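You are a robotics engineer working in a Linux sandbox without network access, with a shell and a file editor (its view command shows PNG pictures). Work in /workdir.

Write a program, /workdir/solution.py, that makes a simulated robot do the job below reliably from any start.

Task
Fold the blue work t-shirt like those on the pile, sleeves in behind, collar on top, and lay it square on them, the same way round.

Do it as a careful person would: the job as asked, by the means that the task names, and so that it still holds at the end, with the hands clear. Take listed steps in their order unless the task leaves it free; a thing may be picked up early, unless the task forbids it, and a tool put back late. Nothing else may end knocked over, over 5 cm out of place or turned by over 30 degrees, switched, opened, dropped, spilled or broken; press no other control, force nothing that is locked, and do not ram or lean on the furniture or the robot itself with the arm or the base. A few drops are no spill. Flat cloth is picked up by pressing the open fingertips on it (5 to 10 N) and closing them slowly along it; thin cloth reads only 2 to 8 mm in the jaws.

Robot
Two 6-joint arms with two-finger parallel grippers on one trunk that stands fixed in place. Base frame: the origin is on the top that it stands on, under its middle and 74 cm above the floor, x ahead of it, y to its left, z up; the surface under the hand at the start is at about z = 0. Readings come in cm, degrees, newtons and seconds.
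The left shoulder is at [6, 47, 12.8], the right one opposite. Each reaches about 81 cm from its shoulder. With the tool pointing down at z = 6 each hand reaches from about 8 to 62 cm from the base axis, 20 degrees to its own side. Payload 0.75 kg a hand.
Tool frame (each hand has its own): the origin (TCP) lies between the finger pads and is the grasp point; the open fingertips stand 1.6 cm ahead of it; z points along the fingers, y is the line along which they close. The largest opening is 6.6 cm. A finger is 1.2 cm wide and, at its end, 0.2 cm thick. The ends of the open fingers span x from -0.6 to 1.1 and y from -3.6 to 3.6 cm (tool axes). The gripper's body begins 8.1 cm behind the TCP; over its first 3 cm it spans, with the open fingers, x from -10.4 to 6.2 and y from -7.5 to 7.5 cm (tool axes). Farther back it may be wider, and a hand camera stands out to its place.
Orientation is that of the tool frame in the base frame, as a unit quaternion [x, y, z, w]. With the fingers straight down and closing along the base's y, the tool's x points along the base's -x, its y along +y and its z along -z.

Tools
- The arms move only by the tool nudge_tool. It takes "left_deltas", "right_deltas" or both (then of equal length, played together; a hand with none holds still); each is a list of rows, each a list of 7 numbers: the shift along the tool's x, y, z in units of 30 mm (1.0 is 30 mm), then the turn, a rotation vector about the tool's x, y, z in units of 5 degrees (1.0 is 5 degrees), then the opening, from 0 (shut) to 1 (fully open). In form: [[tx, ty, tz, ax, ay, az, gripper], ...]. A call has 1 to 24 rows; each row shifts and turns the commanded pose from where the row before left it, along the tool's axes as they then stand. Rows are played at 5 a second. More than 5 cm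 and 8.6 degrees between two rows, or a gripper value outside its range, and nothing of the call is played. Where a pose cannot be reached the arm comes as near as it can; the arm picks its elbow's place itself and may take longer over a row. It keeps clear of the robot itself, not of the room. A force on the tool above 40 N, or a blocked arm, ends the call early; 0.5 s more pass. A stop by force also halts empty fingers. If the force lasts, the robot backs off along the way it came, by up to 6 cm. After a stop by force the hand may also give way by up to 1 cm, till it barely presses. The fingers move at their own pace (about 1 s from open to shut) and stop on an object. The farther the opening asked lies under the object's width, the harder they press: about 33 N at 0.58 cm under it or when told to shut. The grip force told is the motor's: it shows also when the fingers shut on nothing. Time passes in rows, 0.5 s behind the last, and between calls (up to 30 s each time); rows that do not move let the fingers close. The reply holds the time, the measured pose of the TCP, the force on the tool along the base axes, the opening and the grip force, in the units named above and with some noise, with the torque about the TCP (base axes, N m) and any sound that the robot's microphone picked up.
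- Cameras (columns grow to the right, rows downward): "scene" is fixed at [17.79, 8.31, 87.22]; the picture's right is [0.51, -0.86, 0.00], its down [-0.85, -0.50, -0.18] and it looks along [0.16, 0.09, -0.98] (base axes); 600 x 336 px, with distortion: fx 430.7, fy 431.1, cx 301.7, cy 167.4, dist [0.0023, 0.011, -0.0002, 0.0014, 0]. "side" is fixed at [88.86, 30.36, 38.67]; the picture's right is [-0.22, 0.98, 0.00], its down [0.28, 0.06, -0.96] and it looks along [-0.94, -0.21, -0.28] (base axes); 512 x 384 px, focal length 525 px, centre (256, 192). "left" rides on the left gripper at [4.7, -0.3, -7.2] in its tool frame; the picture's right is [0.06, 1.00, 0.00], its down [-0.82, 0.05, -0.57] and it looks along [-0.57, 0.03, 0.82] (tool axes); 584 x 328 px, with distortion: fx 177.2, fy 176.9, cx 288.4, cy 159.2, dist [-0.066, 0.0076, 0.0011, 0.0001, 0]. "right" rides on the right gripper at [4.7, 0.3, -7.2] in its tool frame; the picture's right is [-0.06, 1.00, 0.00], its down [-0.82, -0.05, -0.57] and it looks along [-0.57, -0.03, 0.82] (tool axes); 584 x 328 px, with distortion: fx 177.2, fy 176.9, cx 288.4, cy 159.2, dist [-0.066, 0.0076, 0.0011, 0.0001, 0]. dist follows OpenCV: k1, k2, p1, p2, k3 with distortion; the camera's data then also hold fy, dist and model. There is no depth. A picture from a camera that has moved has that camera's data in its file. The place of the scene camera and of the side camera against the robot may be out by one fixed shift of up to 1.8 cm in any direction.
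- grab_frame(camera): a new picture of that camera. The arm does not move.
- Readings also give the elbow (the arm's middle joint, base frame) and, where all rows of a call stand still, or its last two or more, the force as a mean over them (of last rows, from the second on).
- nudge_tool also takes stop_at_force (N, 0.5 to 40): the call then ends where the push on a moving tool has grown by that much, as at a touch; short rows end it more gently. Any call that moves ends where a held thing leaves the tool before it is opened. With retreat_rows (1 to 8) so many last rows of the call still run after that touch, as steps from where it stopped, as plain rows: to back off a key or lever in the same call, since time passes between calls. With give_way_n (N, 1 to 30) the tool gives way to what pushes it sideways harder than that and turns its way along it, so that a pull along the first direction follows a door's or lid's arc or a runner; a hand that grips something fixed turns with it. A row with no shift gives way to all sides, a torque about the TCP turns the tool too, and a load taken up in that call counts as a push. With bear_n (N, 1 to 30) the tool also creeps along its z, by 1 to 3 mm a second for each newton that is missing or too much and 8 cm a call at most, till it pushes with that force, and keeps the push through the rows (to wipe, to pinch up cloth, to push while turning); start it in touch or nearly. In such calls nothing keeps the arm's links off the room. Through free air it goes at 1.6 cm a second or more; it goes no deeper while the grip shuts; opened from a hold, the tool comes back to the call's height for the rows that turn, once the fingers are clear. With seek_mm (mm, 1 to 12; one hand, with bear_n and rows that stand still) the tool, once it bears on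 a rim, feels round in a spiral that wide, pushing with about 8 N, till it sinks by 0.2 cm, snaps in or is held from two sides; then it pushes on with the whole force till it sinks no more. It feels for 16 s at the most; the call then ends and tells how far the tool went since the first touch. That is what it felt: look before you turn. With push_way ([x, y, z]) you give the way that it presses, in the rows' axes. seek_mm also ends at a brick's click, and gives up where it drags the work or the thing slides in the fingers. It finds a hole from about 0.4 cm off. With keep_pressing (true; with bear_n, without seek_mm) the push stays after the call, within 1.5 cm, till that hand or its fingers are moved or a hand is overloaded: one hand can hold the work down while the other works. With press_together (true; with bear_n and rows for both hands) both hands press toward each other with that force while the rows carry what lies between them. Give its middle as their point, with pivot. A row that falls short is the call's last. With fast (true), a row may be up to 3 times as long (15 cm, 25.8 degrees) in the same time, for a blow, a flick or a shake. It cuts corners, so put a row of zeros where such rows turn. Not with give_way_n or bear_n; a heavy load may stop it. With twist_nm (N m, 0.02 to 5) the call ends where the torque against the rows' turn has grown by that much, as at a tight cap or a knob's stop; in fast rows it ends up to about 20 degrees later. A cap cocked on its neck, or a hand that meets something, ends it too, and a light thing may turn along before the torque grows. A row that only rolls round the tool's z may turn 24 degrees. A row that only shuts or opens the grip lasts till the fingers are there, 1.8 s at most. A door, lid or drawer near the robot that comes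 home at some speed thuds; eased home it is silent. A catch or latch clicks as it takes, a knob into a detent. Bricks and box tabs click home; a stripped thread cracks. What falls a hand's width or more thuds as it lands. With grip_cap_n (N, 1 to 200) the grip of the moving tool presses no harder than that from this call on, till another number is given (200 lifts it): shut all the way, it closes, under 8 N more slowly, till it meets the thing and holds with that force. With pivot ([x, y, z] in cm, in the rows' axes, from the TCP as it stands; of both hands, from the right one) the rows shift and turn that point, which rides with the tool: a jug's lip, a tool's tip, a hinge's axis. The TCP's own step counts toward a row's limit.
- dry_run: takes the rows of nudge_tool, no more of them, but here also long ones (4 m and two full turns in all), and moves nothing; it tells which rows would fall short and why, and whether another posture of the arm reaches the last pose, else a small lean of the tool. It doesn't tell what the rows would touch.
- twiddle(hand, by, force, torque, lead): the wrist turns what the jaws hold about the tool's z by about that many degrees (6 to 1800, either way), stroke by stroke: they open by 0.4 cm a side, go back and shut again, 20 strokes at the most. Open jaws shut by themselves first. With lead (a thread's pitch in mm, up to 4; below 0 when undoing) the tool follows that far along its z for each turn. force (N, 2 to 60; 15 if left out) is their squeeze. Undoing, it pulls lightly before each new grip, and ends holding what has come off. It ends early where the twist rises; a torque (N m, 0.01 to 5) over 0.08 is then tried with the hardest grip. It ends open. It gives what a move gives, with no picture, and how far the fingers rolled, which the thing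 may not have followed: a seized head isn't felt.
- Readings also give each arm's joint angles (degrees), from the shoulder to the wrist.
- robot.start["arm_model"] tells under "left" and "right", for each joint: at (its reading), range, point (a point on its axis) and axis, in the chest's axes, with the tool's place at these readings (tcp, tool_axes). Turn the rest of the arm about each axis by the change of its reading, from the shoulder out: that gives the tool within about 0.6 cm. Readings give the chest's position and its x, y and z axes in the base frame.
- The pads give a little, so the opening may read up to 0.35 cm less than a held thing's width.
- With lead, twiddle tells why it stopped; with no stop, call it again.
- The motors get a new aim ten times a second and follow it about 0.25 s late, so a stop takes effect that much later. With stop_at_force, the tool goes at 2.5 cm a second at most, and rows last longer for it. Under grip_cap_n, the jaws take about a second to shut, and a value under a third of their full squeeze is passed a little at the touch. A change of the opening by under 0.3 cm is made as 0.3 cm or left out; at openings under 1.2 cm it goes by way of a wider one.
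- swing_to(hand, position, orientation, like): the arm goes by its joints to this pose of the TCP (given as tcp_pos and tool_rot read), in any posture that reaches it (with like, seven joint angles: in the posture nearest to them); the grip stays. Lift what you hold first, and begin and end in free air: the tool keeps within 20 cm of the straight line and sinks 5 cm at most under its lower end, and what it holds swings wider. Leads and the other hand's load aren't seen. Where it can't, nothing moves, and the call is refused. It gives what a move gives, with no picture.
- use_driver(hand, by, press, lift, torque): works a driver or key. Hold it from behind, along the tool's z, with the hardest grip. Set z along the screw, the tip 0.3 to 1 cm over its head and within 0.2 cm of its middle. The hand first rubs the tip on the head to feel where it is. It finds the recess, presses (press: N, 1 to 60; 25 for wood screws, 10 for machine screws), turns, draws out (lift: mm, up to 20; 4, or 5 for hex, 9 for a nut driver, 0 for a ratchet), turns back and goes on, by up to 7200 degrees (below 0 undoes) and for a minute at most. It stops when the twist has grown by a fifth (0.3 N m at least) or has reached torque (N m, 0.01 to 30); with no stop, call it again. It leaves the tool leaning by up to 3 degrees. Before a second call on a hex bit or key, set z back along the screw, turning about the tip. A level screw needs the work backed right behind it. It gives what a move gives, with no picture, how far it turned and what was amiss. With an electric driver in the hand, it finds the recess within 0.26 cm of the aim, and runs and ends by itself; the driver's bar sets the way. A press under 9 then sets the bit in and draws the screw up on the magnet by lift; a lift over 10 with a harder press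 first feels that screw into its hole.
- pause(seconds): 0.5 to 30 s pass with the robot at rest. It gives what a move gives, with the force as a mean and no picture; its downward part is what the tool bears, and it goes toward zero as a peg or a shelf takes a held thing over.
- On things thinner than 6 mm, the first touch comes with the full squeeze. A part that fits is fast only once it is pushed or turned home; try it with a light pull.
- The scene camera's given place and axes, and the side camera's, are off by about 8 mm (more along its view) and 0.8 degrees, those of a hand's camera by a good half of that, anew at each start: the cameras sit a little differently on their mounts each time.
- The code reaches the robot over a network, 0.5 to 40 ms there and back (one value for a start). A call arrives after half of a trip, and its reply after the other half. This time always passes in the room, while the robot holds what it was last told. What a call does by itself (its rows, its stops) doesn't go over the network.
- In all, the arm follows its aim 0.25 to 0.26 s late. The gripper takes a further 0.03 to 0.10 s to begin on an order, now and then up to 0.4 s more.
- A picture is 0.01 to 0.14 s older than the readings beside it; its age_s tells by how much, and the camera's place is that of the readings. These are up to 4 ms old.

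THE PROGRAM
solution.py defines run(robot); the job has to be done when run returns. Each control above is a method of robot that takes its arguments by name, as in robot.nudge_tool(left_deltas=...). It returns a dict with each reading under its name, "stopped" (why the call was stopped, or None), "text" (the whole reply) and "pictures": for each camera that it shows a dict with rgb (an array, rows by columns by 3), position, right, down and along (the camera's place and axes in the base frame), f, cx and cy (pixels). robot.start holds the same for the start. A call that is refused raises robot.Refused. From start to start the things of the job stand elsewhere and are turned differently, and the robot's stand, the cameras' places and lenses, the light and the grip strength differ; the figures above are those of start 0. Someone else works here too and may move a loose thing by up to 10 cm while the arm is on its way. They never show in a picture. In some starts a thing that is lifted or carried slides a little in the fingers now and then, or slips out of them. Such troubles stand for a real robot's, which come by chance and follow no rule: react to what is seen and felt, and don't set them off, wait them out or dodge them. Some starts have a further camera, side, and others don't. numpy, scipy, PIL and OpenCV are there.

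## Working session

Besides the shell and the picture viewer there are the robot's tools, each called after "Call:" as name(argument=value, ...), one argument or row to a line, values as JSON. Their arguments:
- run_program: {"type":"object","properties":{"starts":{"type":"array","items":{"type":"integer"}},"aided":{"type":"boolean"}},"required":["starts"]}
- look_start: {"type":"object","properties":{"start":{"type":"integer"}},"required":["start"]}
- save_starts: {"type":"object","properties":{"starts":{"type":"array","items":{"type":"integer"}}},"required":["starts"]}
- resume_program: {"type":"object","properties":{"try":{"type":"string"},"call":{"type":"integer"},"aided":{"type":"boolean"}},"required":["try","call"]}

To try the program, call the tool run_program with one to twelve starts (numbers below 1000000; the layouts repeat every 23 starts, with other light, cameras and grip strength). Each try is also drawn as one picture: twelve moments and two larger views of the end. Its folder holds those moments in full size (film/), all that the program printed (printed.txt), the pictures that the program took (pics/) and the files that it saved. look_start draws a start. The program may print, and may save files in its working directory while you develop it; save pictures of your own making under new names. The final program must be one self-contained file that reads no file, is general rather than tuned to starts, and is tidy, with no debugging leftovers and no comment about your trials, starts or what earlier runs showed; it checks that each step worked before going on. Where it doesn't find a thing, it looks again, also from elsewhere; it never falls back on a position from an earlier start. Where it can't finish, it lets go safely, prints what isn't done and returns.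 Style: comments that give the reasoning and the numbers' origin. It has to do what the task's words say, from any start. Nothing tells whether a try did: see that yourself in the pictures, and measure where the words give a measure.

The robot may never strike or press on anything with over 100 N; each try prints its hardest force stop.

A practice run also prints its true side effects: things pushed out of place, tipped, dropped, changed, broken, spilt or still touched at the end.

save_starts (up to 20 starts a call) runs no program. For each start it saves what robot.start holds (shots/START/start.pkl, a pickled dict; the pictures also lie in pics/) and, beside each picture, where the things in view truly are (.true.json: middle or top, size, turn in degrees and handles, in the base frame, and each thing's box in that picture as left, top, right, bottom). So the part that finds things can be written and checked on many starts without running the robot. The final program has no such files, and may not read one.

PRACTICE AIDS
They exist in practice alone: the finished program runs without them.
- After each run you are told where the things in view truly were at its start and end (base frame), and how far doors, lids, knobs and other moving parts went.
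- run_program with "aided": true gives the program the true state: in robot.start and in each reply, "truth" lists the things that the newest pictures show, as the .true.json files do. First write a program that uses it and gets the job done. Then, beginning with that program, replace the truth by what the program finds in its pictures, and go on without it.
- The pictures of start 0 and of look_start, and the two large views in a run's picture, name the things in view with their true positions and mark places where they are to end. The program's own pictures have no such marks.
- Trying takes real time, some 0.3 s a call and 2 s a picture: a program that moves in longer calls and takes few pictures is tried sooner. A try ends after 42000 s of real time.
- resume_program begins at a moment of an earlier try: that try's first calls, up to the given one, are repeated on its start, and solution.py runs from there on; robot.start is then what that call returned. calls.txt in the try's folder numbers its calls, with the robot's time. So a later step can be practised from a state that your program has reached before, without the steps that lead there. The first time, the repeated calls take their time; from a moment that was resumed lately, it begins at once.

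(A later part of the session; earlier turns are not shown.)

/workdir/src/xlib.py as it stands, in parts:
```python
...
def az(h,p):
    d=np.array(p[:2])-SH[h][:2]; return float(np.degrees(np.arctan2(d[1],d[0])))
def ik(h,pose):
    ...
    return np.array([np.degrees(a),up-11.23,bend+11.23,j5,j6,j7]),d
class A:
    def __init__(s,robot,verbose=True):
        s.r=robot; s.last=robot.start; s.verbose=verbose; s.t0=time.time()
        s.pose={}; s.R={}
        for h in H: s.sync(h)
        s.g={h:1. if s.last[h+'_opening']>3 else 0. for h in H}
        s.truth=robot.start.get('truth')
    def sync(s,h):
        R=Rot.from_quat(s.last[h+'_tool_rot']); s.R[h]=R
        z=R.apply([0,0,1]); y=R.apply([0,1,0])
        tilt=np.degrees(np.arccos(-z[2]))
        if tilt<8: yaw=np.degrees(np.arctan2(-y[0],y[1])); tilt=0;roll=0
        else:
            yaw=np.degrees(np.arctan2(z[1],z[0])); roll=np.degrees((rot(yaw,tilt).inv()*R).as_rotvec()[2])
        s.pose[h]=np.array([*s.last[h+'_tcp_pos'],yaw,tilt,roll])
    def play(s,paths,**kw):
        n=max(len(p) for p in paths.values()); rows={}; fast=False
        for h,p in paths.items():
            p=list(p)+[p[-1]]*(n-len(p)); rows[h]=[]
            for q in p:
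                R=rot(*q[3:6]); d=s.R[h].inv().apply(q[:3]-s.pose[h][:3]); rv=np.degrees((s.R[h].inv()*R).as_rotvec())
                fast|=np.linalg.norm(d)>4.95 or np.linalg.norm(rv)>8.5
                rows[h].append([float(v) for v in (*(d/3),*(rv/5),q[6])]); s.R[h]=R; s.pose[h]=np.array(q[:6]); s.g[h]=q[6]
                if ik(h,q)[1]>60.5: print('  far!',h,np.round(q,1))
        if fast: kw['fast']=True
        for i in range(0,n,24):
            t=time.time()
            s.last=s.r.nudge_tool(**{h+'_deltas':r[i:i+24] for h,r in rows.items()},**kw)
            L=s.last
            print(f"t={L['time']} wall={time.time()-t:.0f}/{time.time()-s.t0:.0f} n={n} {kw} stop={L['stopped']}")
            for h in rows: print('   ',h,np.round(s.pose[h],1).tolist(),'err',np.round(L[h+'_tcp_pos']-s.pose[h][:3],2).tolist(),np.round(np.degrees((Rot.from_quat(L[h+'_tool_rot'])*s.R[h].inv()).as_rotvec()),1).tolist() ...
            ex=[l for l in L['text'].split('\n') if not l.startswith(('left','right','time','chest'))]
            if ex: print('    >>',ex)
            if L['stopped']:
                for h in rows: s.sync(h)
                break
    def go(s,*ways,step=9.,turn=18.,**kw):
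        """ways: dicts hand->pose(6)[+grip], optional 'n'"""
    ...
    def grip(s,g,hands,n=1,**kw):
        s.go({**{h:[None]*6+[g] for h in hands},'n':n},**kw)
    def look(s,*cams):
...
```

View /workdir/out/t.png

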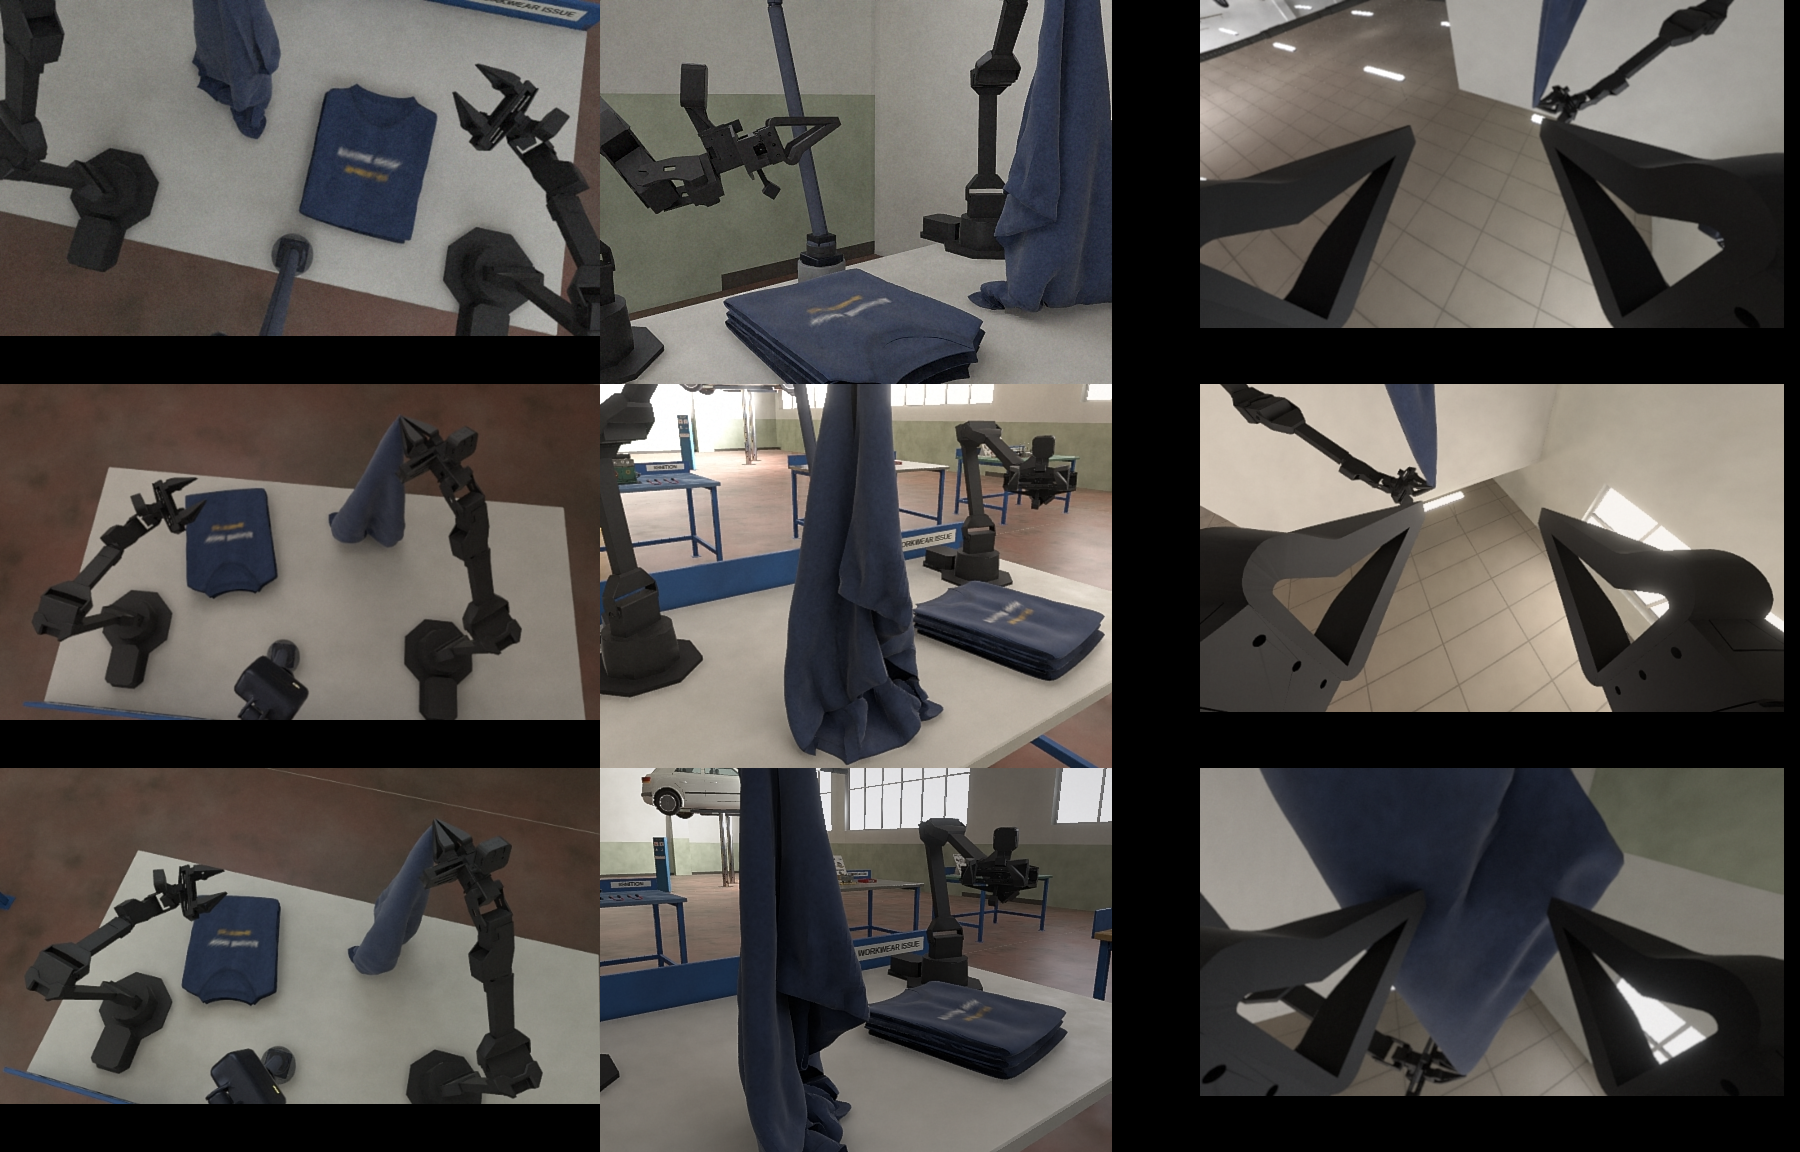

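Call:
run_program(
  starts=[0,21,4,6,16,23],
  aided=true,
)

```text
start 0: the program ran to its end; ended at 25 s after 27 calls; force stops 0; side effects: work tee is still touched; picture: runs/005_start0/film.png
truly, at the start (base frame, cm): blue work t-shirt middle [41.1, 7.0, 4.4], its own corners (two of the hem, then the upper outer ends) [[38.7, 0.5, 0.1], [48.7, 18.9, 0.8], [49.0, 8.7, 0.1], [46.2, 5.9, 0.1]], the middle of its top edge [50.9, 9.6, 0.1], 14% lying open; folded blue t-shirt middle [36.8, 60.7, 4.9], turned 93.0 degrees; folded blue t-shirt middle [35.8, 59.5, 2.9], turned 94.0 degrees; folded blue t-shirt middle [36.2, 60.4, 0.9], turned 92.0 degrees
truly, at the end (base frame, cm): blue work t-shirt middle [20.3, -29.9, 2.4], its own corners (two of the hem, then the upper outer ends) [[-5.8, -26.1, 0.5], [18.5, -32.3, 7.8], [25.5, -34.7, 4.2], [45.0, -18.9, 0.1]], the middle of its top edge [27.8, -43.9, 0.2], 34% lying open; folded blue t-shirt middle [36.8, 60.7, 4.9], turned 93.0 degrees; folded blue t-shirt middle [35.8, 59.5, 2.9], turned 94.0 degrees

start 21: the program ran to its end; ended at 24 s after 27 calls; force stops 0; side effects: work tee is still touched; picture: runs/005_start21/film.png
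truly, at the start (base frame, cm): blue work t-shirt middle [29.8, 10.6, 4.4], its own corners (two of the hem, then the upper outer ends) [[27.1, 4.2, 0.1], [37.9, 22.2, 0.9], [37.8, 11.9, 0.1], [34.9, 9.3, 0.1]], the middle of its top edge [39.6, 12.7, 0.1], 14% lying open; folded blue t-shirt middle [35.9, 62.8, 4.9], turned 97.0 degrees
truly, at the end (base frame, cm): blue work t-shirt middle [26.1, -26.2, 2.0], its own corners (two of the hem, then the upper outer ends) [[16.7, -3.3, 0.2], [12.6, -31.0, 5.2], [25.2, -42.1, 2.8], [49.1, -28.5, 0.1]], the middle of its top edge [31.3, -42.0, 0.2], 36% lying open; folded blue t-shirt middle [35.9, 62.8, 4.9], turned 97.0 degrees

start 4: the program ran to its end; ended at 35 s after 31 calls; force stops 0; side effects: none; picture: runs/005_start4/film.png
truly, at the start (base frame, cm): blue work t-shirt middle [40.3, 4.9, 4.4], its own corners (two of the hem, then the upper outer ends) [[41.0, -2.0, 0.1], [41.9, 18.9, 0.8], [46.7, 9.9, 0.1], [45.4, 6.1, 0.1]], the middle of its top edge [48.0, 11.4, 0.1], 14% lying open; folded blue t-shirt middle [37.0, 54.0, 4.9], turned 95.0 degrees; folded blue t-shirt middle [36.0, 52.6, 2.9], turned 96.0 degrees
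truly, at the end (base frame, cm): blue work t-shirt middle [30.6, -11.0, 4.0], its own corners (two of the hem, then the upper outer ends) [[28.4, -1.3, 1.9], [44.5, -22.0, 1.7], [22.3, -8.1, 3.1], [35.3, 5.1, 1.0]], the middle of its top edge [30.1, -12.7, 0.2], 16% lying open

start 6: the program ran to its end; ended at 36 s after 32 calls; force stops 1, the hardest at 42 N; side effects: none; picture: runs/005_start6/film.png
truly, at the start (base frame, cm): blue work t-shirt middle [27.3, 21.1, 4.4], its own corners (two of the hem, then the upper outer ends) [[23.9, 15.0, 0.1], [36.7, 31.7, 0.8], [35.4, 21.5, 0.1], [32.2, 19.2, 0.1]], the middle of its top edge [37.3, 22.1, 0.1], 14% lying open
truly, at the end (base frame, cm): blue work t-shirt middle [31.5, 34.6, 3.4], its own corners (two of the hem, then the upper outer ends) [[28.5, 39.9, 1.0], [33.4, 31.0, 5.1], [39.3, 36.3, 0.1], [41.8, 24.4, 0.2]], the middle of its top edge [27.3, 15.1, 0.5], 18% lying open; folded blue t-shirt middle [30.9, 70.3, 4.9], turned 84.0 degrees; folded blue t-shirt middle [29.7, 70.4, 2.9], turned 85.0 degrees

start 16: the program ran to its end; ended at 38 s after 31 calls; force stops 2, the hardest at 156 N; side effects: none; picture: runs/005_start16/film.png
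truly, at the start (base frame, cm): blue work t-shirt middle [35.9, 14.9, 4.4], its own corners (two of the hem, then the upper outer ends) [[36.8, 7.9, 0.1], [37.2, 28.9, 0.8], [42.2, 20.0, 0.1], [41.0, 16.2, 0.1]], the middle of its top edge [43.4, 21.6, 0.1], 14% lying open; folded blue t-shirt middle [36.4, 63.4, 4.9], turned 89.0 degrees; folded blue t-shirt middle [35.3, 62.7, 2.9], turned 91.0 degrees
truly, at the end (base frame, cm): blue work t-shirt middle [23.6, -16.6, 3.4], its own corners (two of the hem, then the upper outer ends) [[27.8, -10.1, 0.2], [23.8, 3.2, 1.3], [19.8, -17.5, 0.7], [35.4, -21.7, 1.0]], the middle of its top edge [27.4, -31.3, 2.4], 17% lying open; folded blue t-shirt middle [36.4, 63.4, 4.9], turned 89.0 degrees; folded blue t-shirt middle [35.3, 62.7, 2.9], turned 91.0 degrees; folded blue t-shirt middle [35.7, 63.7, 0.9], turned 88.0 degrees

start 23: the program ran to its end; ended at 40 s after 31 calls; force stops 2, the hardest at 244 N; side effects: none; picture: runs/005_start23/film.png
truly, at the start (base frame, cm): blue work t-shirt middle [41.1, 7.0, 4.4], its own corners (two of the hem, then the upper outer ends) [[38.7, 0.5, 0.1], [48.7, 18.9, 0.8], [49.0, 8.7, 0.1], [46.2, 5.9, 0.1]], the middle of its top edge [50.9, 9.6, 0.1], 14% lying open; folded blue t-shirt middle [36.8, 60.7, 4.9], turned 93.0 degrees; folded blue t-shirt middle [35.8, 59.5, 2.9], turned 94.0 degrees
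truly, at the end (base frame, cm): blue work t-shirt middle [24.0, -15.7, 3.5], its own corners (two of the hem, then the upper outer ends) [[13.4, -3.6, 2.2], [26.0, 5.8, 0.2], [19.7, -19.3, 4.0], [35.1, -30.7, 0.7]], the middle of its top edge [25.8, -20.7, 0.2], 18% lying open
```

```bash
cd /workdir; cat > tools/lg.py <<'E'
import sys,re
for l in open(sys.argv[1]):
    l=l.rstrip()
    l=re.sub(r"\[[-\d., ]+\] F"," F",l); l=l.replace("'","").replace(', ',',').replace('own_corners','oc').replace('{fast: True}','f')
    print(l[:int(sys.argv[2]) if len(sys.argv)>2 else 170])
E
python3 tools/lg.py runs/005_start0/log.txt | head -50; grep -n -E "stop=s|>>|UNRE|far" runs/005_start23/log.txt | cut -c1-330 | head
```

```text
  tee {centre: [41.1,7.0,4.4],top_z: 11.7,oc: [[38.7,0.5,0.1],[48.7,18.9,0.8],[49.0,8.7,0.1],[46.2,5.9,0.1]],lies_open: 0.14,neck: [50.9,9.6,0.1]}
t=1.7 wall=1/2 n=4 f stop=None
    left [37.6,35.8,30.0,-0.1,0.0,0.0] err [-0.16,0.06,0.12]  F [-10.4,3.2,-8.4]  open 6.6
    right [28.0,-35.0,30.0,28.6,0.0,0.0] err [-0.15,0.04,-0.22]  F [8.1,4.5,5.0]  open 6.6
t=5.8 wall=39/41 n=14 f stop=None
    left [47.9,17.6,1.0,-35.0,0.0,0.0] err [-0.0,-0.52,0.88]  F [5.2,-5.2,10.4] [2.09,-2.37,8.69] open 0.32
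t=8.7 wall=33/75 n=11 f stop=None
    left [34.0,6.0,66.0,-55.7,99.0,0.0] err [-0.36,-0.32,-0.39]  F [-3.2,4.9,-5.7]  open 0.29
  tee {centre: [37.8,2.5,22.3],top_z: 67.4,oc: [[41.2,13.3,23.6],[34.7,4.5,65.6],[38.8,-2.6,11.4],[51.7,4.8,0.1]],lies_open: 0.11,neck: [33.5,-9.1,0.2]}
t=10.8 wall=17/93 n=9 f stop=None
    right [41.7,14.2,24.1,59.7,70.0,0.0] err [-7.85,-14.54,-0.52]  F [-5.1,-10.0,-0.4]  open 6.6
  tee {centre: [37.3,4.9,22.3],top_z: 67.5,oc: [[33.0,14.5,23.7],[34.7,4.5,65.8],[38.3,3.0,11.1],[50.1,3.9,0.1]],lies_open: 0.1,neck: [27.6,-4.5,0.2]}
t=13.2 wall=19/113 n=1 {} stop=None
    right [41.7,14.2,24.1,59.7,70.0,0.0] err [-7.75,-14.48,-0.45]  F [-3.4,-10.2,-0.5] [-3.47,-9.0,0.13] open 0.3
  tee {centre: [37.3,4.8,22.3],top_z: 67.5,oc: [[32.2,13.6,23.4],[34.7,4.5,65.8],[37.8,3.4,11.0],[50.1,3.9,0.1]],lies_open: 0.1,neck: [27.6,-4.6,0.2]}
t=16.3 wall=35/149 n=13 f stop=None
    left [42.0,23.0,64.0,-33.7,90.0,0.0] err [-1.44,-4.93,-1.45]  F [10.7,-28.9,18.0] [10.88,-27.9,17.9] open 0.28
    right [42.0,-23.0,64.0,33.7,90.0,0.0] err [-8.08,-11.05,0.11]  F [-0.6,16.2,-9.5] [-1.65,17.21,-12.73] open 0.34
  tee {centre: [37.4,-20.3,44.9],top_z: 65.3,oc: [[40.2,1.7,22.4],[41.8,17.1,62.1],[42.3,-29.5,47.8],[37.5,-26.2,15.6]],lies_open: 0.11,neck: [35.5,-40.3,37.7]}
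t=21.3 wall=55/206 n=25 {} stop=None
    left [3.0,23.0,4.0,-97.1,0.0,0.0] err [10.74,-3.04,5.92]  F [1.2,-35.7,5.6]  open 0.26
    right [3.0,-23.0,4.0,97.1,0.0,0.0] err [5.11,-12.55,7.79]  F [2.8,32.2,2.5]  open 0.25
t=22.0 wall=6/212 n=25 {} stop=None
    left [3.0,23.0,4.0,-97.1,0.0,0.0] err [7.71,-3.42,3.97]  F [-0.9,-24.5,0.9]  open 0.26
    right [3.0,-23.0,4.0,97.1,0.0,0.0] err [5.04,-12.62,7.73]  F [1.1,31.4,1.4]  open 0.26
  tee {centre: [23.3,-19.0,3.0],top_z: 11.4,oc: [[41.3,5.4,0.2],[10.5,19.3,6.3],[23.4,-28.4,4.3],[47.2,-28.7,0.1]],lies_open: 0.5,neck: [22.9,-39.4,0.2]}
t=23.9 wall=22/235 n=7 {} stop=None
    left [3.0,23.0,16.0,-97.1,0.0,0.0] err [7.33,0.58,1.85]  F [0.3,-1.1,-5.9]  open 3.26
    right [3.0,-23.0,16.0,97.1,0.0,0.0] err [4.08,-16.3,6.03]  F [1.5,-3.6,-6.6]  open 3.26
t=25.3 wall=13/248 n=6 f stop=None
    left [30.0,45.0,38.0,0.0,0.0,0.0] err [-16.5,-16.36,-16.48]  F [0.5,-2.6,-6.3]  open 3.26
    right [30.0,-45.0,38.0,0.0,0.0,0.0] err [-21.86,2.32,-14.45]  F [1.6,2.7,-4.9]  open 3.26
  tee {centre: [20.3,-29.9,2.4],top_z: 9.3,oc: [[-5.8,-26.1,0.5],[18.5,-32.3,7.8],[25.5,-34.7,4.2],[45.0,-18.9,0.1]],lies_open: 0.34,neck: [27.8,-43.9,0.2]}
27:t=29.8 wall=15/289 n=15 {'fast': True} stop=stopped in row 8 (right hand): the force on the tool passed its limit at 244 N (the readings are from after the stop); the commanded pose is now the measured one
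29:    >> ['stops so far: 1, the hardest at 244 N', 'stopped in row 8 (right hand): the force on the tool passed its limit at 244 N (the readings are from after the stop); the commanded pose is now the measured one']
33:    >> ['stops so far: 1, the hardest at 244 N']
35:t=36.8 wall=35/348 n=20 {'fast': True} stop=stopped in row 19 (left hand): the force on the tool passed its limit at 52 N (the readings are from after the stop); the commanded pose is now the measured one
38:    >> ['stops so far: 2, the hardest at 244 N', 'stopped in row 19 (left hand): the force on the tool passed its limit at 52 N (the readings are from after the stop); the commanded pose is now the measured one']
43:    >> ['stops so far: 2, the hardest at 244 N']
47:    >> ['stops so far: 2, the hardest at 244 N']
```

View /workdir/runs/005_start0/film.png

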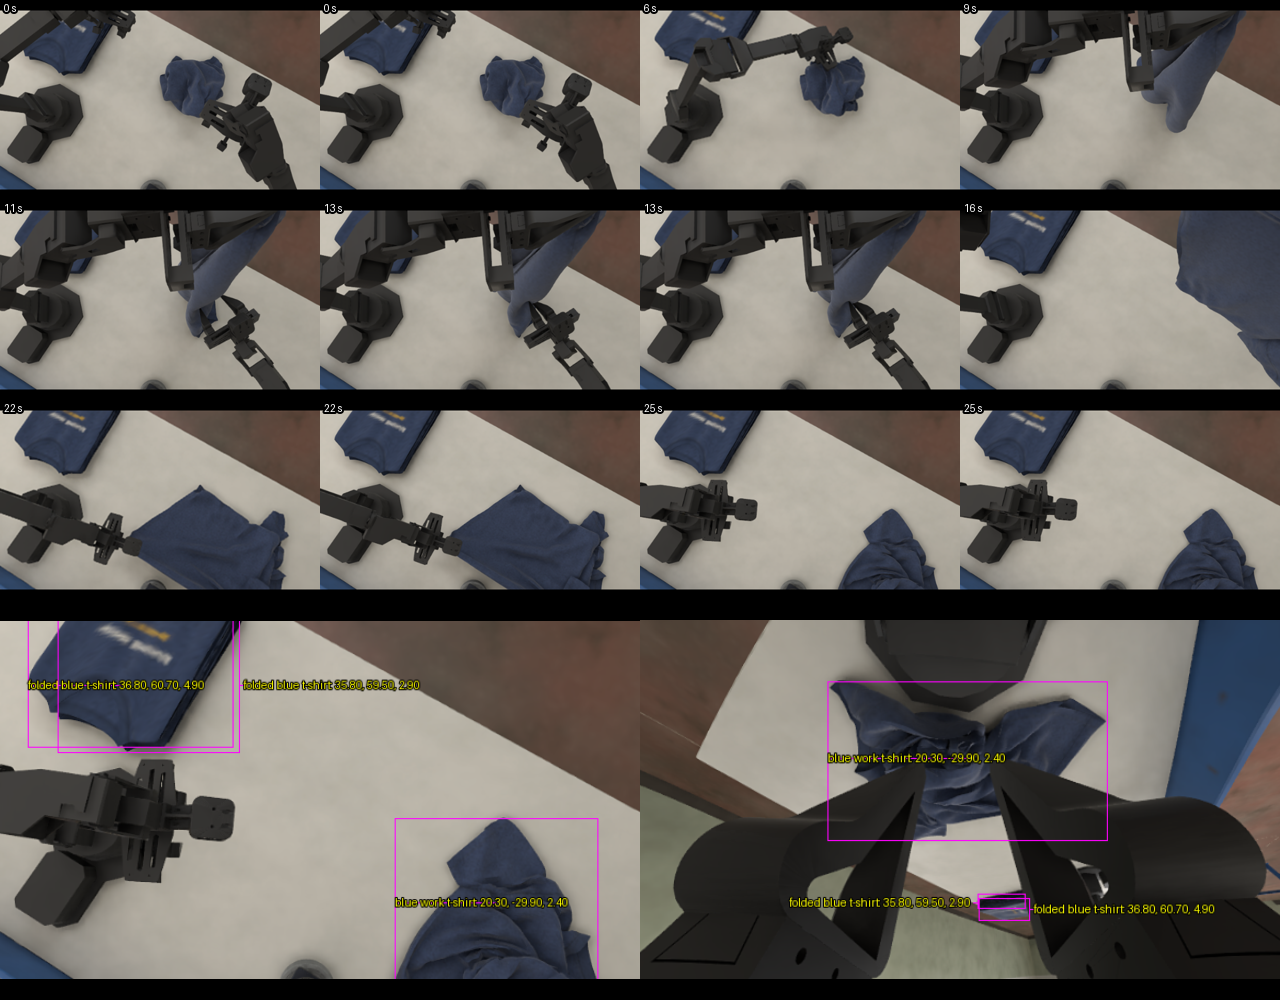

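```bash
cd /workdir; python3 - <<'E'
t=open('runs/005_start0/text.txt').read().split('\n\n')
for k in (3,7,9): print('\n'.join(l for l in t[k].split('\n') if not l.startswith(('chest','left_t','right_t','left_e','right_e','left_c','right_c','left_g','right_g','left_o','right_o'))),'\n')
E
python3 tools/lg.py runs/005_start23/log.txt 150| sed -n 8,28p
```

```text
time: 10.8
left_joint angles: [56.7, 4.1, 0.0, 42.7, -2.0, 34.7, 0.8]
right_joint angles: [59.4, 3.9, 0.0, 107.7, -24.4, 1.3, 24.8]
right hand out of reach, approached as far as the arm can: row 5 (row 5: the arm can't take that pose from this posture; short by 1.3 cm and 3.0 degrees)
right joints allow a turn about the tool's z of: [210.0, -310.0] 

time: 22.0
left_joint angles: [80.8, -14.8, 0.0, 136.6, -1.1, 46.1, 0.9]
right_joint angles: [85.0, -61.9, 0.0, 154.2, -3.1, 72.6, 16.2]
right hand out of reach, approached as far as the arm can: row 1 (row 1: the arm would meet the robot's body; short by 3.9 cm and 8.0 degrees)
left joints allow a turn about the tool's z of: [170.0, -170.0]
right joints allow a turn about the tool's z of: [0.0, 0.0] 

time: 25.3
left_joint angles: [68.0, -34.7, 0.0, 123.7, -0.2, 85.2, 1.9]
right_joint angles: [45.6, -67.7, 0.0, 131.0, 4.5, 107.1, -11.5]
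right hand out of reach, approached as far as the arm can: row 1 (row 1: the arm can't take that pose from this posture; short by 3.0 cm and 7.0 degrees)
left joints allow a turn about the tool's z of: [170.0, -170.0]
right joints allow a turn about the tool's z of: [190.0, -170.0] 

    left [34.0,6.0,66.0,-55.7,99.0,0.0] err [0.15,-0.04,-0.35]  F [-6.2,9.9,-16.4]  open 0.32
t=14.8 wall=15/149 n=14 {} stop=None
    left [34.0,40.0,58.0,-14.0,95.0,0.0] err [0.44,-47.65,0.32]  F [1.5,-23.7,8.5]  open 0.32
  tee {centre: [36.2,-4.5,17.1],top_z: 60.5,oc: [[28.1,-6.5,16.8],[35.5,-8.8,58.9],[34.2,-11.5,4.0],[51.6,4.5,0.1]],lies_open: 0.12,neck: [29.5,-9.1,0
t=19.8 wall=50/201 n=16 f stop=None
    right [50.9,5.8,1.0,49.6,35.0,0.0] err [-0.0,0.5,1.14]  F [-11.9,-13.2,8.4] [-5.54,-5.61,9.26] open 0.32
t=21.9 wall=19/220 n=17 f stop=None
    left [36.0,39.0,62.0,-14.9,90.0,0.0] err [-3.64,-48.48,-0.54]  F [-6.9,8.6,-5.7]  open 0.32
    right [36.0,-39.0,62.0,14.9,90.0,0.0] err [4.16,19.01,-26.12]  F [3.6,2.5,-2.0]  open 0.29
  tee {centre: [36.5,-15.3,23.5],top_z: 63.5,oc: [[28.9,-6.1,19.2],[33.2,-10.7,61.9],[35.7,-16.0,13.2],[41.0,-19.8,33.2]],lies_open: 0.09,neck: [29.4,
t=24.9 wall=26/247 n=13 {} stop=None
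    left [50.0,39.0,20.0,-10.3,30.0,0.0] err [-14.03,-56.04,17.37]  F [-4.4,7.6,-2.7]  open 0.32
    right [50.0,-39.0,20.0,10.3,30.0,0.0] err [-19.45,11.34,-9.13]  F [1.1,0.8,5.9]  open 0.29
  tee {centre: [30.7,-17.7,6.6],top_z: 38.5,oc: [[30.1,-1.1,0.2],[36.6,-18.3,36.7],[25.7,-18.1,5.9],[30.0,-28.9,8.4]],lies_open: 0.15,neck: [28.2,-22.
t=26.5 wall=13/262 n=5 {} stop=None
    right [50.0,-39.0,23.0,10.3,30.0,0.0] err [-19.12,11.45,-10.24]  F [1.5,1.8,-6.9]  open 3.31
t=27.8 wall=10/272 n=4 f stop=None
    right [25.0,-45.0,35.0,6.0,0.0,0.0] err [-11.29,2.85,-5.07]  F [-0.6,0.2,-5.0]  open 3.31
  tee {centre: [31.0,-17.9,6.4],top_z: 38.5,oc: [[30.1,-1.1,0.2],[36.7,-18.4,36.7],[25.8,-18.0,6.0],[33.0,-30.8,4.5]],lies_open: 0.15,neck: [28.2,-22.
t=29.8 wall=15/289 n=15 f stop=stopped in row 8 (right hand): the force on the tool passed its limit at 244 N (the readings are from after the stop); 
    right [27.3,-18.0,1.0,53.7,0.0,0.0] err [-27.77,-2.57,1.01]  F [-0.7,3.0,6.4]  open 3.6
```

```bash
cd /workdir; python3 - <<'E'
s=open('src/xlib.py').read()
a=s.index("def lean"); b=s.index("class A:")
s=s[:a]+'''class Short(Exception): pass
def lean(h,q):
    q=np.array(q,float); t0=q[4]; best=None
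    for dt in sorted(np.arange(-70,100,1.),key=abs):
        q[4]=t0+dt; j,d=ik(h,q)
        if d<58.8 and 20<abs(j[4])<122 and abs(j[3])<90 and j[1]<68: return q
    print('  UNREACHABLE',h,q); raise Short()
'''+s[b:]
s=s.replace("""            if L['stopped']:
                for h in rows: s.sync(h)
                break""","""            if L['stopped'] or 'out of reach' in L['text']:
                print(L['text'][-400:]); raise Short()""")
s=s.replace("""                    q=cur[h]+(nx[h]-cur[h])*(i+1)/n
""","""                    q=cur[h]+(nx[h]-cur[h])*(i+1)/n
                    o0,o1=cur[h][3]-az(h,cur[h]),nx[h][3]-az(h,nx[h]); q[3]=az(h,q)+o0+(o1-o0)*(i+1)/n
""")
open('src/xlib.py','w').write(s)
E
cat > solution.py <<'E'
import sys,os; sys.path.insert(0,'/workdir/src')
from xlib import *
L,R='left','right'
def run(robot):
    try: run_(robot)
    except Short: pass
def run_(robot):
    st=int(os.getcwd().split('start')[-1])
    a=A(robot); a.look('scene')
    K=lambda i:np.array(a.tee['own_corners'][i])
    def inward(p,c,d=1.5):
        v=(np.array(c)-p)[:2]; return p[:2]+d*v/np.linalg.norm(v)
    def park(): a.go({L:[36,45,38,'a',20,0],R:[36,-45,38,'a',20,0]})
    a.go({R:[34,-35,30,'a',0,0],L:[None,None,30,'a']})
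    a.pinch({L:inward(K(1),a.tee['centre'])})
    a.go({L:[None,None,25]},{L:[34,6,66,'a',95]},step=7)
    if st in (0,21):
        a.go({L:[34,0,66,'a',95]},{'n':2})
        a.look('scene','side')
        q=K(0); y=az(R,q); u=np.array([np.cos(np.radians(y)),np.sin(np.radians(y)),0])
        a.go({R:[*(q-14*u+[0,0,5]),'a',50,0,1]},{R:[*(q+1*u+[0,0,.5]),'a',50],'n':4})
        a.look('scene','side',R)
        a.grip(0,[R]); a.look('scene','side',R)
        if np.linalg.norm(K(0)-a.last['right_tcp_pos'])>5: return
        a.go({L:[42,22,64,'a',90],R:[42,-22,64,'a',90]},{'n':3},step=6)
        a.look('scene','side')
        a.go({L:[56,22,55,'a',90],R:[56,-22,55,'a',90]},{L:[50,22,40,'a',70],R:[50,-22,40,'a',70]},{L:[28,22,12,'a',20],R:[28,-22,12,'a',20]},{L:[8,22,4,'a',0],R:[8,-22,4,'a',0]},step=4.5)
    else:
        a.go({L:[34,-2,62,'a',95]},{L:[38,40,58,'a',95]},step=5)
        a.look('scene','side')
        a.pinch({R:inward(K(3),a.pose[L][:3])})
        a.go({R:[38,-30,50,'a',70],L:[38,35,60,'a',90]},{R:[38,-38,62,'a',90],L:[38,38,62,'a',90]},{'n':3},step=6)
        a.look('scene','side')
        a.go({R:[30,-38,50,'a',70],L:[30,38,50,'a',70]},{R:[50,-38,20,'a',30],L:[50,38,20,'a',30]},step=4.5)
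        a.look('scene','side')
        keep,free=(R,L) if st in(4,6) else (L,R); sg=1 if free==L else -1
        a.drop([free],up=3)
        a.go({free:[34,sg*45,35,'a',0]})
        a.look('scene','side')
        a.pinch({free:inward(K(2),a.tee['centre'])})
        w=33 if keep==R else 27
        a.go({R:[40,-w+5,45,'a',60],L:[40,w-5,45,'a',60]},{R:[42,-w,62,'a',90],L:[42,w,62,'a',90]},{'n':3},step=6)
        a.look('scene','side')
        a.go({L:[54,w,58,'a',90],R:[54,-w,58,'a',90]},{L:[50,w,40,'a',70],R:[50,-w,40,'a',70]},{L:[32,w,12,'a',20],R:[32,-w,12,'a',20]},{L:[24,w,5,'a',0],R:[24,-w,5,'a',0]},step=4.5)
    a.look('scene','side')
    a.drop(H); park()
    a.look('scene','side',L,R)
E
```

```text
(no output)
```

Call:
run_program(
  starts=[0,21,4,6,16,23],
  aided=true,
)

```text
start 0: the program ran to its end; ended at 13 s after 4 calls; force stops 0; side effects: work tee is still touched; picture: runs/006_start0/film.png
truly, at the start (base frame, cm): blue work t-shirt middle [41.1, 7.0, 4.4], its own corners (two of the hem, then the upper outer ends) [[38.7, 0.5, 0.1], [48.7, 18.9, 0.8], [49.0, 8.7, 0.1], [46.2, 5.9, 0.1]], the middle of its top edge [50.9, 9.6, 0.1], 14% lying open; folded blue t-shirt middle [36.8, 60.7, 4.9], turned 93.0 degrees; folded blue t-shirt middle [35.8, 59.5, 2.9], turned 94.0 degrees; folded blue t-shirt middle [36.2, 60.4, 0.9], turned 92.0 degrees
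truly, at the end (base frame, cm): blue work t-shirt middle [39.5, 1.6, 21.6], its own corners (two of the hem, then the upper outer ends) [[45.7, 5.7, 23.5], [34.2, 5.2, 65.9], [43.8, -0.7, 10.9], [51.6, 4.9, 0.1]], the middle of its top edge [37.3, -9.2, 0.2], 11% lying open

start 21: the program ran to its end; ended at 8 s after 4 calls; force stops 0; side effects: work tee is still touched; picture: runs/006_start21/film.png
truly, at the start (base frame, cm): blue work t-shirt middle [29.8, 10.6, 4.4], its own corners (two of the hem, then the upper outer ends) [[27.1, 4.2, 0.1], [37.9, 22.2, 0.9], [37.8, 11.9, 0.1], [34.9, 9.3, 0.1]], the middle of its top edge [39.6, 12.7, 0.1], 14% lying open; folded blue t-shirt middle [35.9, 62.8, 4.9], turned 97.0 degrees
truly, at the end (base frame, cm): blue work t-shirt middle [34.8, 1.2, 20.9], its own corners (two of the hem, then the upper outer ends) [[43.1, 10.4, 24.1], [33.5, 5.2, 63.9], [41.7, -3.5, 10.1], [43.0, 4.4, 0.1]], the middle of its top edge [30.2, -10.1, 0.2], 10% lying open

start 4: the program ran to its end; ended at 15 s after 7 calls; force stops 0; side effects: work tee is still touched; picture: runs/006_start4/film.png
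truly, at the start (base frame, cm): blue work t-shirt middle [40.3, 4.9, 4.4], its own corners (two of the hem, then the upper outer ends) [[41.0, -2.0, 0.1], [41.9, 18.9, 0.8], [46.7, 9.9, 0.1], [45.4, 6.1, 0.1]], the middle of its top edge [48.0, 11.4, 0.1], 14% lying open; folded blue t-shirt middle [37.0, 54.0, 4.9], turned 95.0 degrees; folded blue t-shirt middle [36.0, 52.6, 2.9], turned 96.0 degrees
truly, at the end (base frame, cm): blue work t-shirt middle [39.0, 34.3, 16.9], its own corners (two of the hem, then the upper outer ends) [[39.5, 51.5, 16.5], [38.9, 40.9, 57.3], [36.9, 40.0, 5.8], [50.0, 13.9, 0.3]], the middle of its top edge [27.6, 23.1, 0.2], 23% lying open

start 6: the program ran to its end; ended at 11 s after 7 calls; force stops 0; side effects: work tee is still touched; picture: runs/006_start6/film.png
truly, at the start (base frame, cm): blue work t-shirt middle [27.3, 21.1, 4.4], its own corners (two of the hem, then the upper outer ends) [[23.9, 15.0, 0.1], [36.7, 31.7, 0.8], [35.4, 21.5, 0.1], [32.2, 19.2, 0.1]], the middle of its top edge [37.3, 22.1, 0.1], 14% lying open
truly, at the end (base frame, cm): blue work t-shirt middle [38.3, 34.6, 15.6], its own corners (two of the hem, then the upper outer ends) [[39.7, 31.9, 14.7], [39.2, 40.5, 58.6], [42.8, 34.5, 2.0], [43.3, 23.6, 0.2]], the middle of its top edge [26.5, 17.8, 0.7], 15% lying open

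start 16: the program ran to its end; ended at 42 s after 31 calls; force stops 0; side effects: none; picture: runs/006_start16/film.png
truly, at the start (base frame, cm): blue work t-shirt middle [35.9, 14.9, 4.4], its own corners (two of the hem, then the upper outer ends) [[36.8, 7.9, 0.1], [37.2, 28.9, 0.8], [42.2, 20.0, 0.1], [41.0, 16.2, 0.1]], the middle of its top edge [43.4, 21.6, 0.1], 14% lying open; folded blue t-shirt middle [36.4, 63.4, 4.9], turned 89.0 degrees; folded blue t-shirt middle [35.3, 62.7, 2.9], turned 91.0 degrees
truly, at the end (base frame, cm): blue work t-shirt middle [42.3, -2.4, 0.8], its own corners (two of the hem, then the upper outer ends) [[61.4, 32.2, 0.4], [20.4, 29.5, 1.3], [20.6, -24.4, 2.3], [50.9, -11.4, 0.3]], the middle of its top edge [49.2, -29.5, 0.2], 67% lying open; folded blue t-shirt middle [36.4, 63.4, 4.9], turned 89.0 degrees; folded blue t-shirt middle [35.3, 62.7, 2.9], turned 91.0 degrees; folded blue t-shirt middle [35.7, 63.7, 0.9], turned 88.0 degrees

start 23: the program ran to its end; ended at 11 s after 7 calls; force stops 0; side effects: work tee is still touched; picture: runs/006_start23/film.png
truly, at the start (base frame, cm): blue work t-shirt middle [41.1, 7.0, 4.4], its own corners (two of the hem, then the upper outer ends) [[38.7, 0.5, 0.1], [48.7, 18.9, 0.8], [49.0, 8.7, 0.1], [46.2, 5.9, 0.1]], the middle of its top edge [50.9, 9.6, 0.1], 14% lying open; folded blue t-shirt middle [36.8, 60.7, 4.9], turned 93.0 degrees; folded blue t-shirt middle [35.8, 59.5, 2.9], turned 94.0 degrees
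truly, at the end (base frame, cm): blue work t-shirt middle [40.2, 34.1, 15.8], its own corners (two of the hem, then the upper outer ends) [[41.4, 36.9, 14.4], [39.7, 39.9, 57.7], [41.4, 32.6, 3.3], [49.6, 17.4, 1.0]], the middle of its top edge [26.7, 22.3, 0.2], 18% lying open
```

```bash
cd /workdir; for s in 0 21 4 6; do tail -3 runs/006_start$s/log.txt | cut -c1-200; done; python3 tools/lg.py runs/006_start16/log.txt 190 | tail -32; python3 -c "
import cv2,numpy as np,glob
d='runs/006_start16/pics/'
f=sorted(glob.glob(d+'*.png'))[-10:]
a=[cv2.imread(x) for x in f][1:]
a=[cv2.copyMakeBorder(x,0,384-x.shape[0],0,600-x.shape[1],0) for x in a]
cv2.imwrite('out/t.png',np.vstack([np.hstack(a[:3]),np.hstack(a[3:6]),np.hstack(a[6:])]))"
```

```text
    left [34.0, 6.0, 66.0, -55.7, 98.0, 0.0] err [-0.35, -0.36, -0.57] [1.5, 0.2, -0.1] F [-6.2, 9.5, -16.5]  open 0.26
  UNREACHABLE left [ 34.           0.          66.         -59.21585347 194.
   0.           0.        ]
    left [34.0, 6.0, 66.0, -55.7, 98.0, 0.0] err [-0.18, -0.04, -0.7] [1.2, 0.4, 0.2] F [-5.9, 10.6, -16.6]  open 0.2
  UNREACHABLE left [ 34.           0.          66.         -59.21585347 194.
   0.           0.        ]
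  tee {'centre': [39.0, 34.3, 16.9], 'top_z': 59.7, 'own_corners': [[39.5, 51.5, 16.5], [38.9, 40.9, 57.3], [36.9, 40.0, 5.8], [50.0, 13.9, 0.3]], 'lies_open': 0.23, 'neck': [27.6, 23.1, 0.2]}
  UNREACHABLE right [49.37340018 15.2628546  10.         55.13825195 99.          0.
  0.55      ]
  tee {'centre': [38.2, 34.5, 15.6], 'top_z': 60.1, 'own_corners': [[39.7, 31.7, 14.8], [39.2, 40.5, 58.6], [42.8, 34.4, 2.0], [43.3, 23.5, 0.2]], 'lies_open': 0.15, 'neck': [26.5, 17.6, 0.7]}
  UNREACHABLE right [42.84126641 24.92813287 10.         62.87867916 99.          0.
  0.55      ]
t=15.7 wall=35/135 n=17 f stop=None
    right [48.2,14.5,1.0,55.5,53.0,0.0] err [-0.04,0.09,0.19]  F [-2.4,-3.2,3.4] [-5.82,-8.1,3.74] open 0.2
t=19.8 wall=27/162 n=18 f stop=None
    left [38.0,38.0,62.0,-15.7,90.0,0.0] err [-0.11,0.03,-0.34]  F [-3.5,0.2,-12.1] [-3.86,0.3,-12.67] open 0.23
    right [38.0,-38.0,62.0,15.7,90.0,0.0] err [-0.1,-0.42,-0.75]  F [-4.1,1.2,-11.1] [-3.42,1.22,-9.25] open 0.2
  tee {centre: [39.5,-2.8,45.0],top_z: 62.9,oc: [[44.0,4.6,32.6],[38.3,37.8,61.0],[35.6,11.0,15.4],[40.7,-38.1,59.1]],lies_open: 0.15,neck: [39.9,-22.7,29.0]}
t=23.0 wall=18/181 n=13 {} stop=None
    left [50.0,38.0,20.0,-11.6,30.0,0.0] err [-0.36,-0.32,-0.17]  F [-10.6,0.7,-4.2]  open 0.23
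    right [50.0,-38.0,20.0,11.6,30.0,0.0] err [-0.67,0.18,-0.56]  F [-10.0,-0.1,-3.4]  open 0.2
  tee {centre: [47.5,-2.3,6.4],top_z: 20.4,oc: [[45.4,4.4,0.1],[49.3,37.7,19.0],[24.0,11.1,0.1],[49.7,-38.1,15.3]],lies_open: 0.38,neck: [39.5,-22.8,0.2]}
t=24.6 wall=10/193 n=5 {} stop=None
    right [50.0,-38.0,23.0,11.6,30.0,0.0] err [-0.19,0.03,-1.17]  F [-4.1,-0.8,-5.8]  open 3.29
t=25.7 wall=8/200 n=3 f stop=None
    right [34.0,-45.0,35.0,4.1,0.0,0.0] err [0.34,0.0,-0.98]  F [0.8,0.6,-6.2]  open 3.29
  tee {centre: [47.4,1.4,2.3],top_z: 20.4,oc: [[44.8,6.4,0.2],[49.4,37.9,19.1],[23.4,11.1,0.1],[53.1,-32.0,1.1]],lies_open: 0.42,neck: [41.2,-21.2,0.2]}
t=30.6 wall=36/238 n=17 f stop=None
    right [24.8,10.5,1.0,71.9,8.0,0.0] err [0.32,0.04,0.46]  F [-7.6,-23.7,2.3] [-5.1,-15.4,2.83] open 0.2
t=34.3 wall=24/263 n=16 f stop=None
    left [42.0,27.0,62.0,-29.1,90.0,0.0] err [-0.14,-0.25,-0.49]  F [-4.4,0.4,-5.2] [-5.02,1.6,-7.47] open 0.23
    right [42.0,-27.0,62.0,29.1,90.0,0.0] err [-0.3,-0.27,-0.49]  F [-6.5,-4.0,-12.4] [-6.29,-3.0,-11.19] open 0.2
  tee {centre: [43.3,-2.8,31.3],top_z: 63.8,oc: [[44.9,32.2,17.3],[42.3,26.3,60.8],[42.7,-26.7,61.5],[49.8,-11.6,0.7]],lies_open: 0.1,neck: [43.7,-30.5,23.6]}
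t=38.7 wall=27/291 n=19 {} stop=None
    left [24.0,27.0,5.0,-48.0,0.0,0.0] err [0.23,-0.35,0.46]  F [1.9,-1.4,3.1]  open 0.23
    right [24.0,-27.0,5.0,48.0,0.0,0.0] err [0.2,0.6,0.31]  F [1.8,1.6,3.2]  open 0.2
  tee {centre: [42.4,-2.5,1.0],top_z: 5.9,oc: [[61.4,32.2,0.4],[23.9,27.0,4.9],[23.4,-26.3,3.5],[50.9,-11.4,0.3]],lies_open: 0.65,neck: [49.2,-29.5,0.2]}
t=40.7 wall=11/304 n=7 {} stop=None
    left [24.0,27.0,17.0,-48.0,0.0,0.0] err [-0.08,0.21,-0.73]  F [0.5,-0.7,-6.6]  open 3.33
    right [24.0,-27.0,17.0,48.0,0.0,0.0] err [-0.02,-0.13,-0.57]  F [0.4,1.4,-7.0]  open 3.29
t=42.0 wall=1/305 n=4 f stop=None
    left [36.0,45.0,38.0,-3.8,20.0,0.0] err [-0.23,0.04,-0.31]  F [-5.7,0.5,-9.4]  open 3.33
    right [36.0,-45.0,38.0,3.8,20.0,0.0] err [-0.25,-0.32,-0.36]  F [-6.3,-0.4,-9.3]  open 3.29
  tee {centre: [42.3,-2.4,0.8],top_z: 4.1,oc: [[61.4,32.2,0.4],[20.4,29.5,1.3],[20.6,-24.4,2.3],[50.9,-11.4,0.3]],lies_open: 0.67,neck: [49.2,-29.5,0.2]}
```

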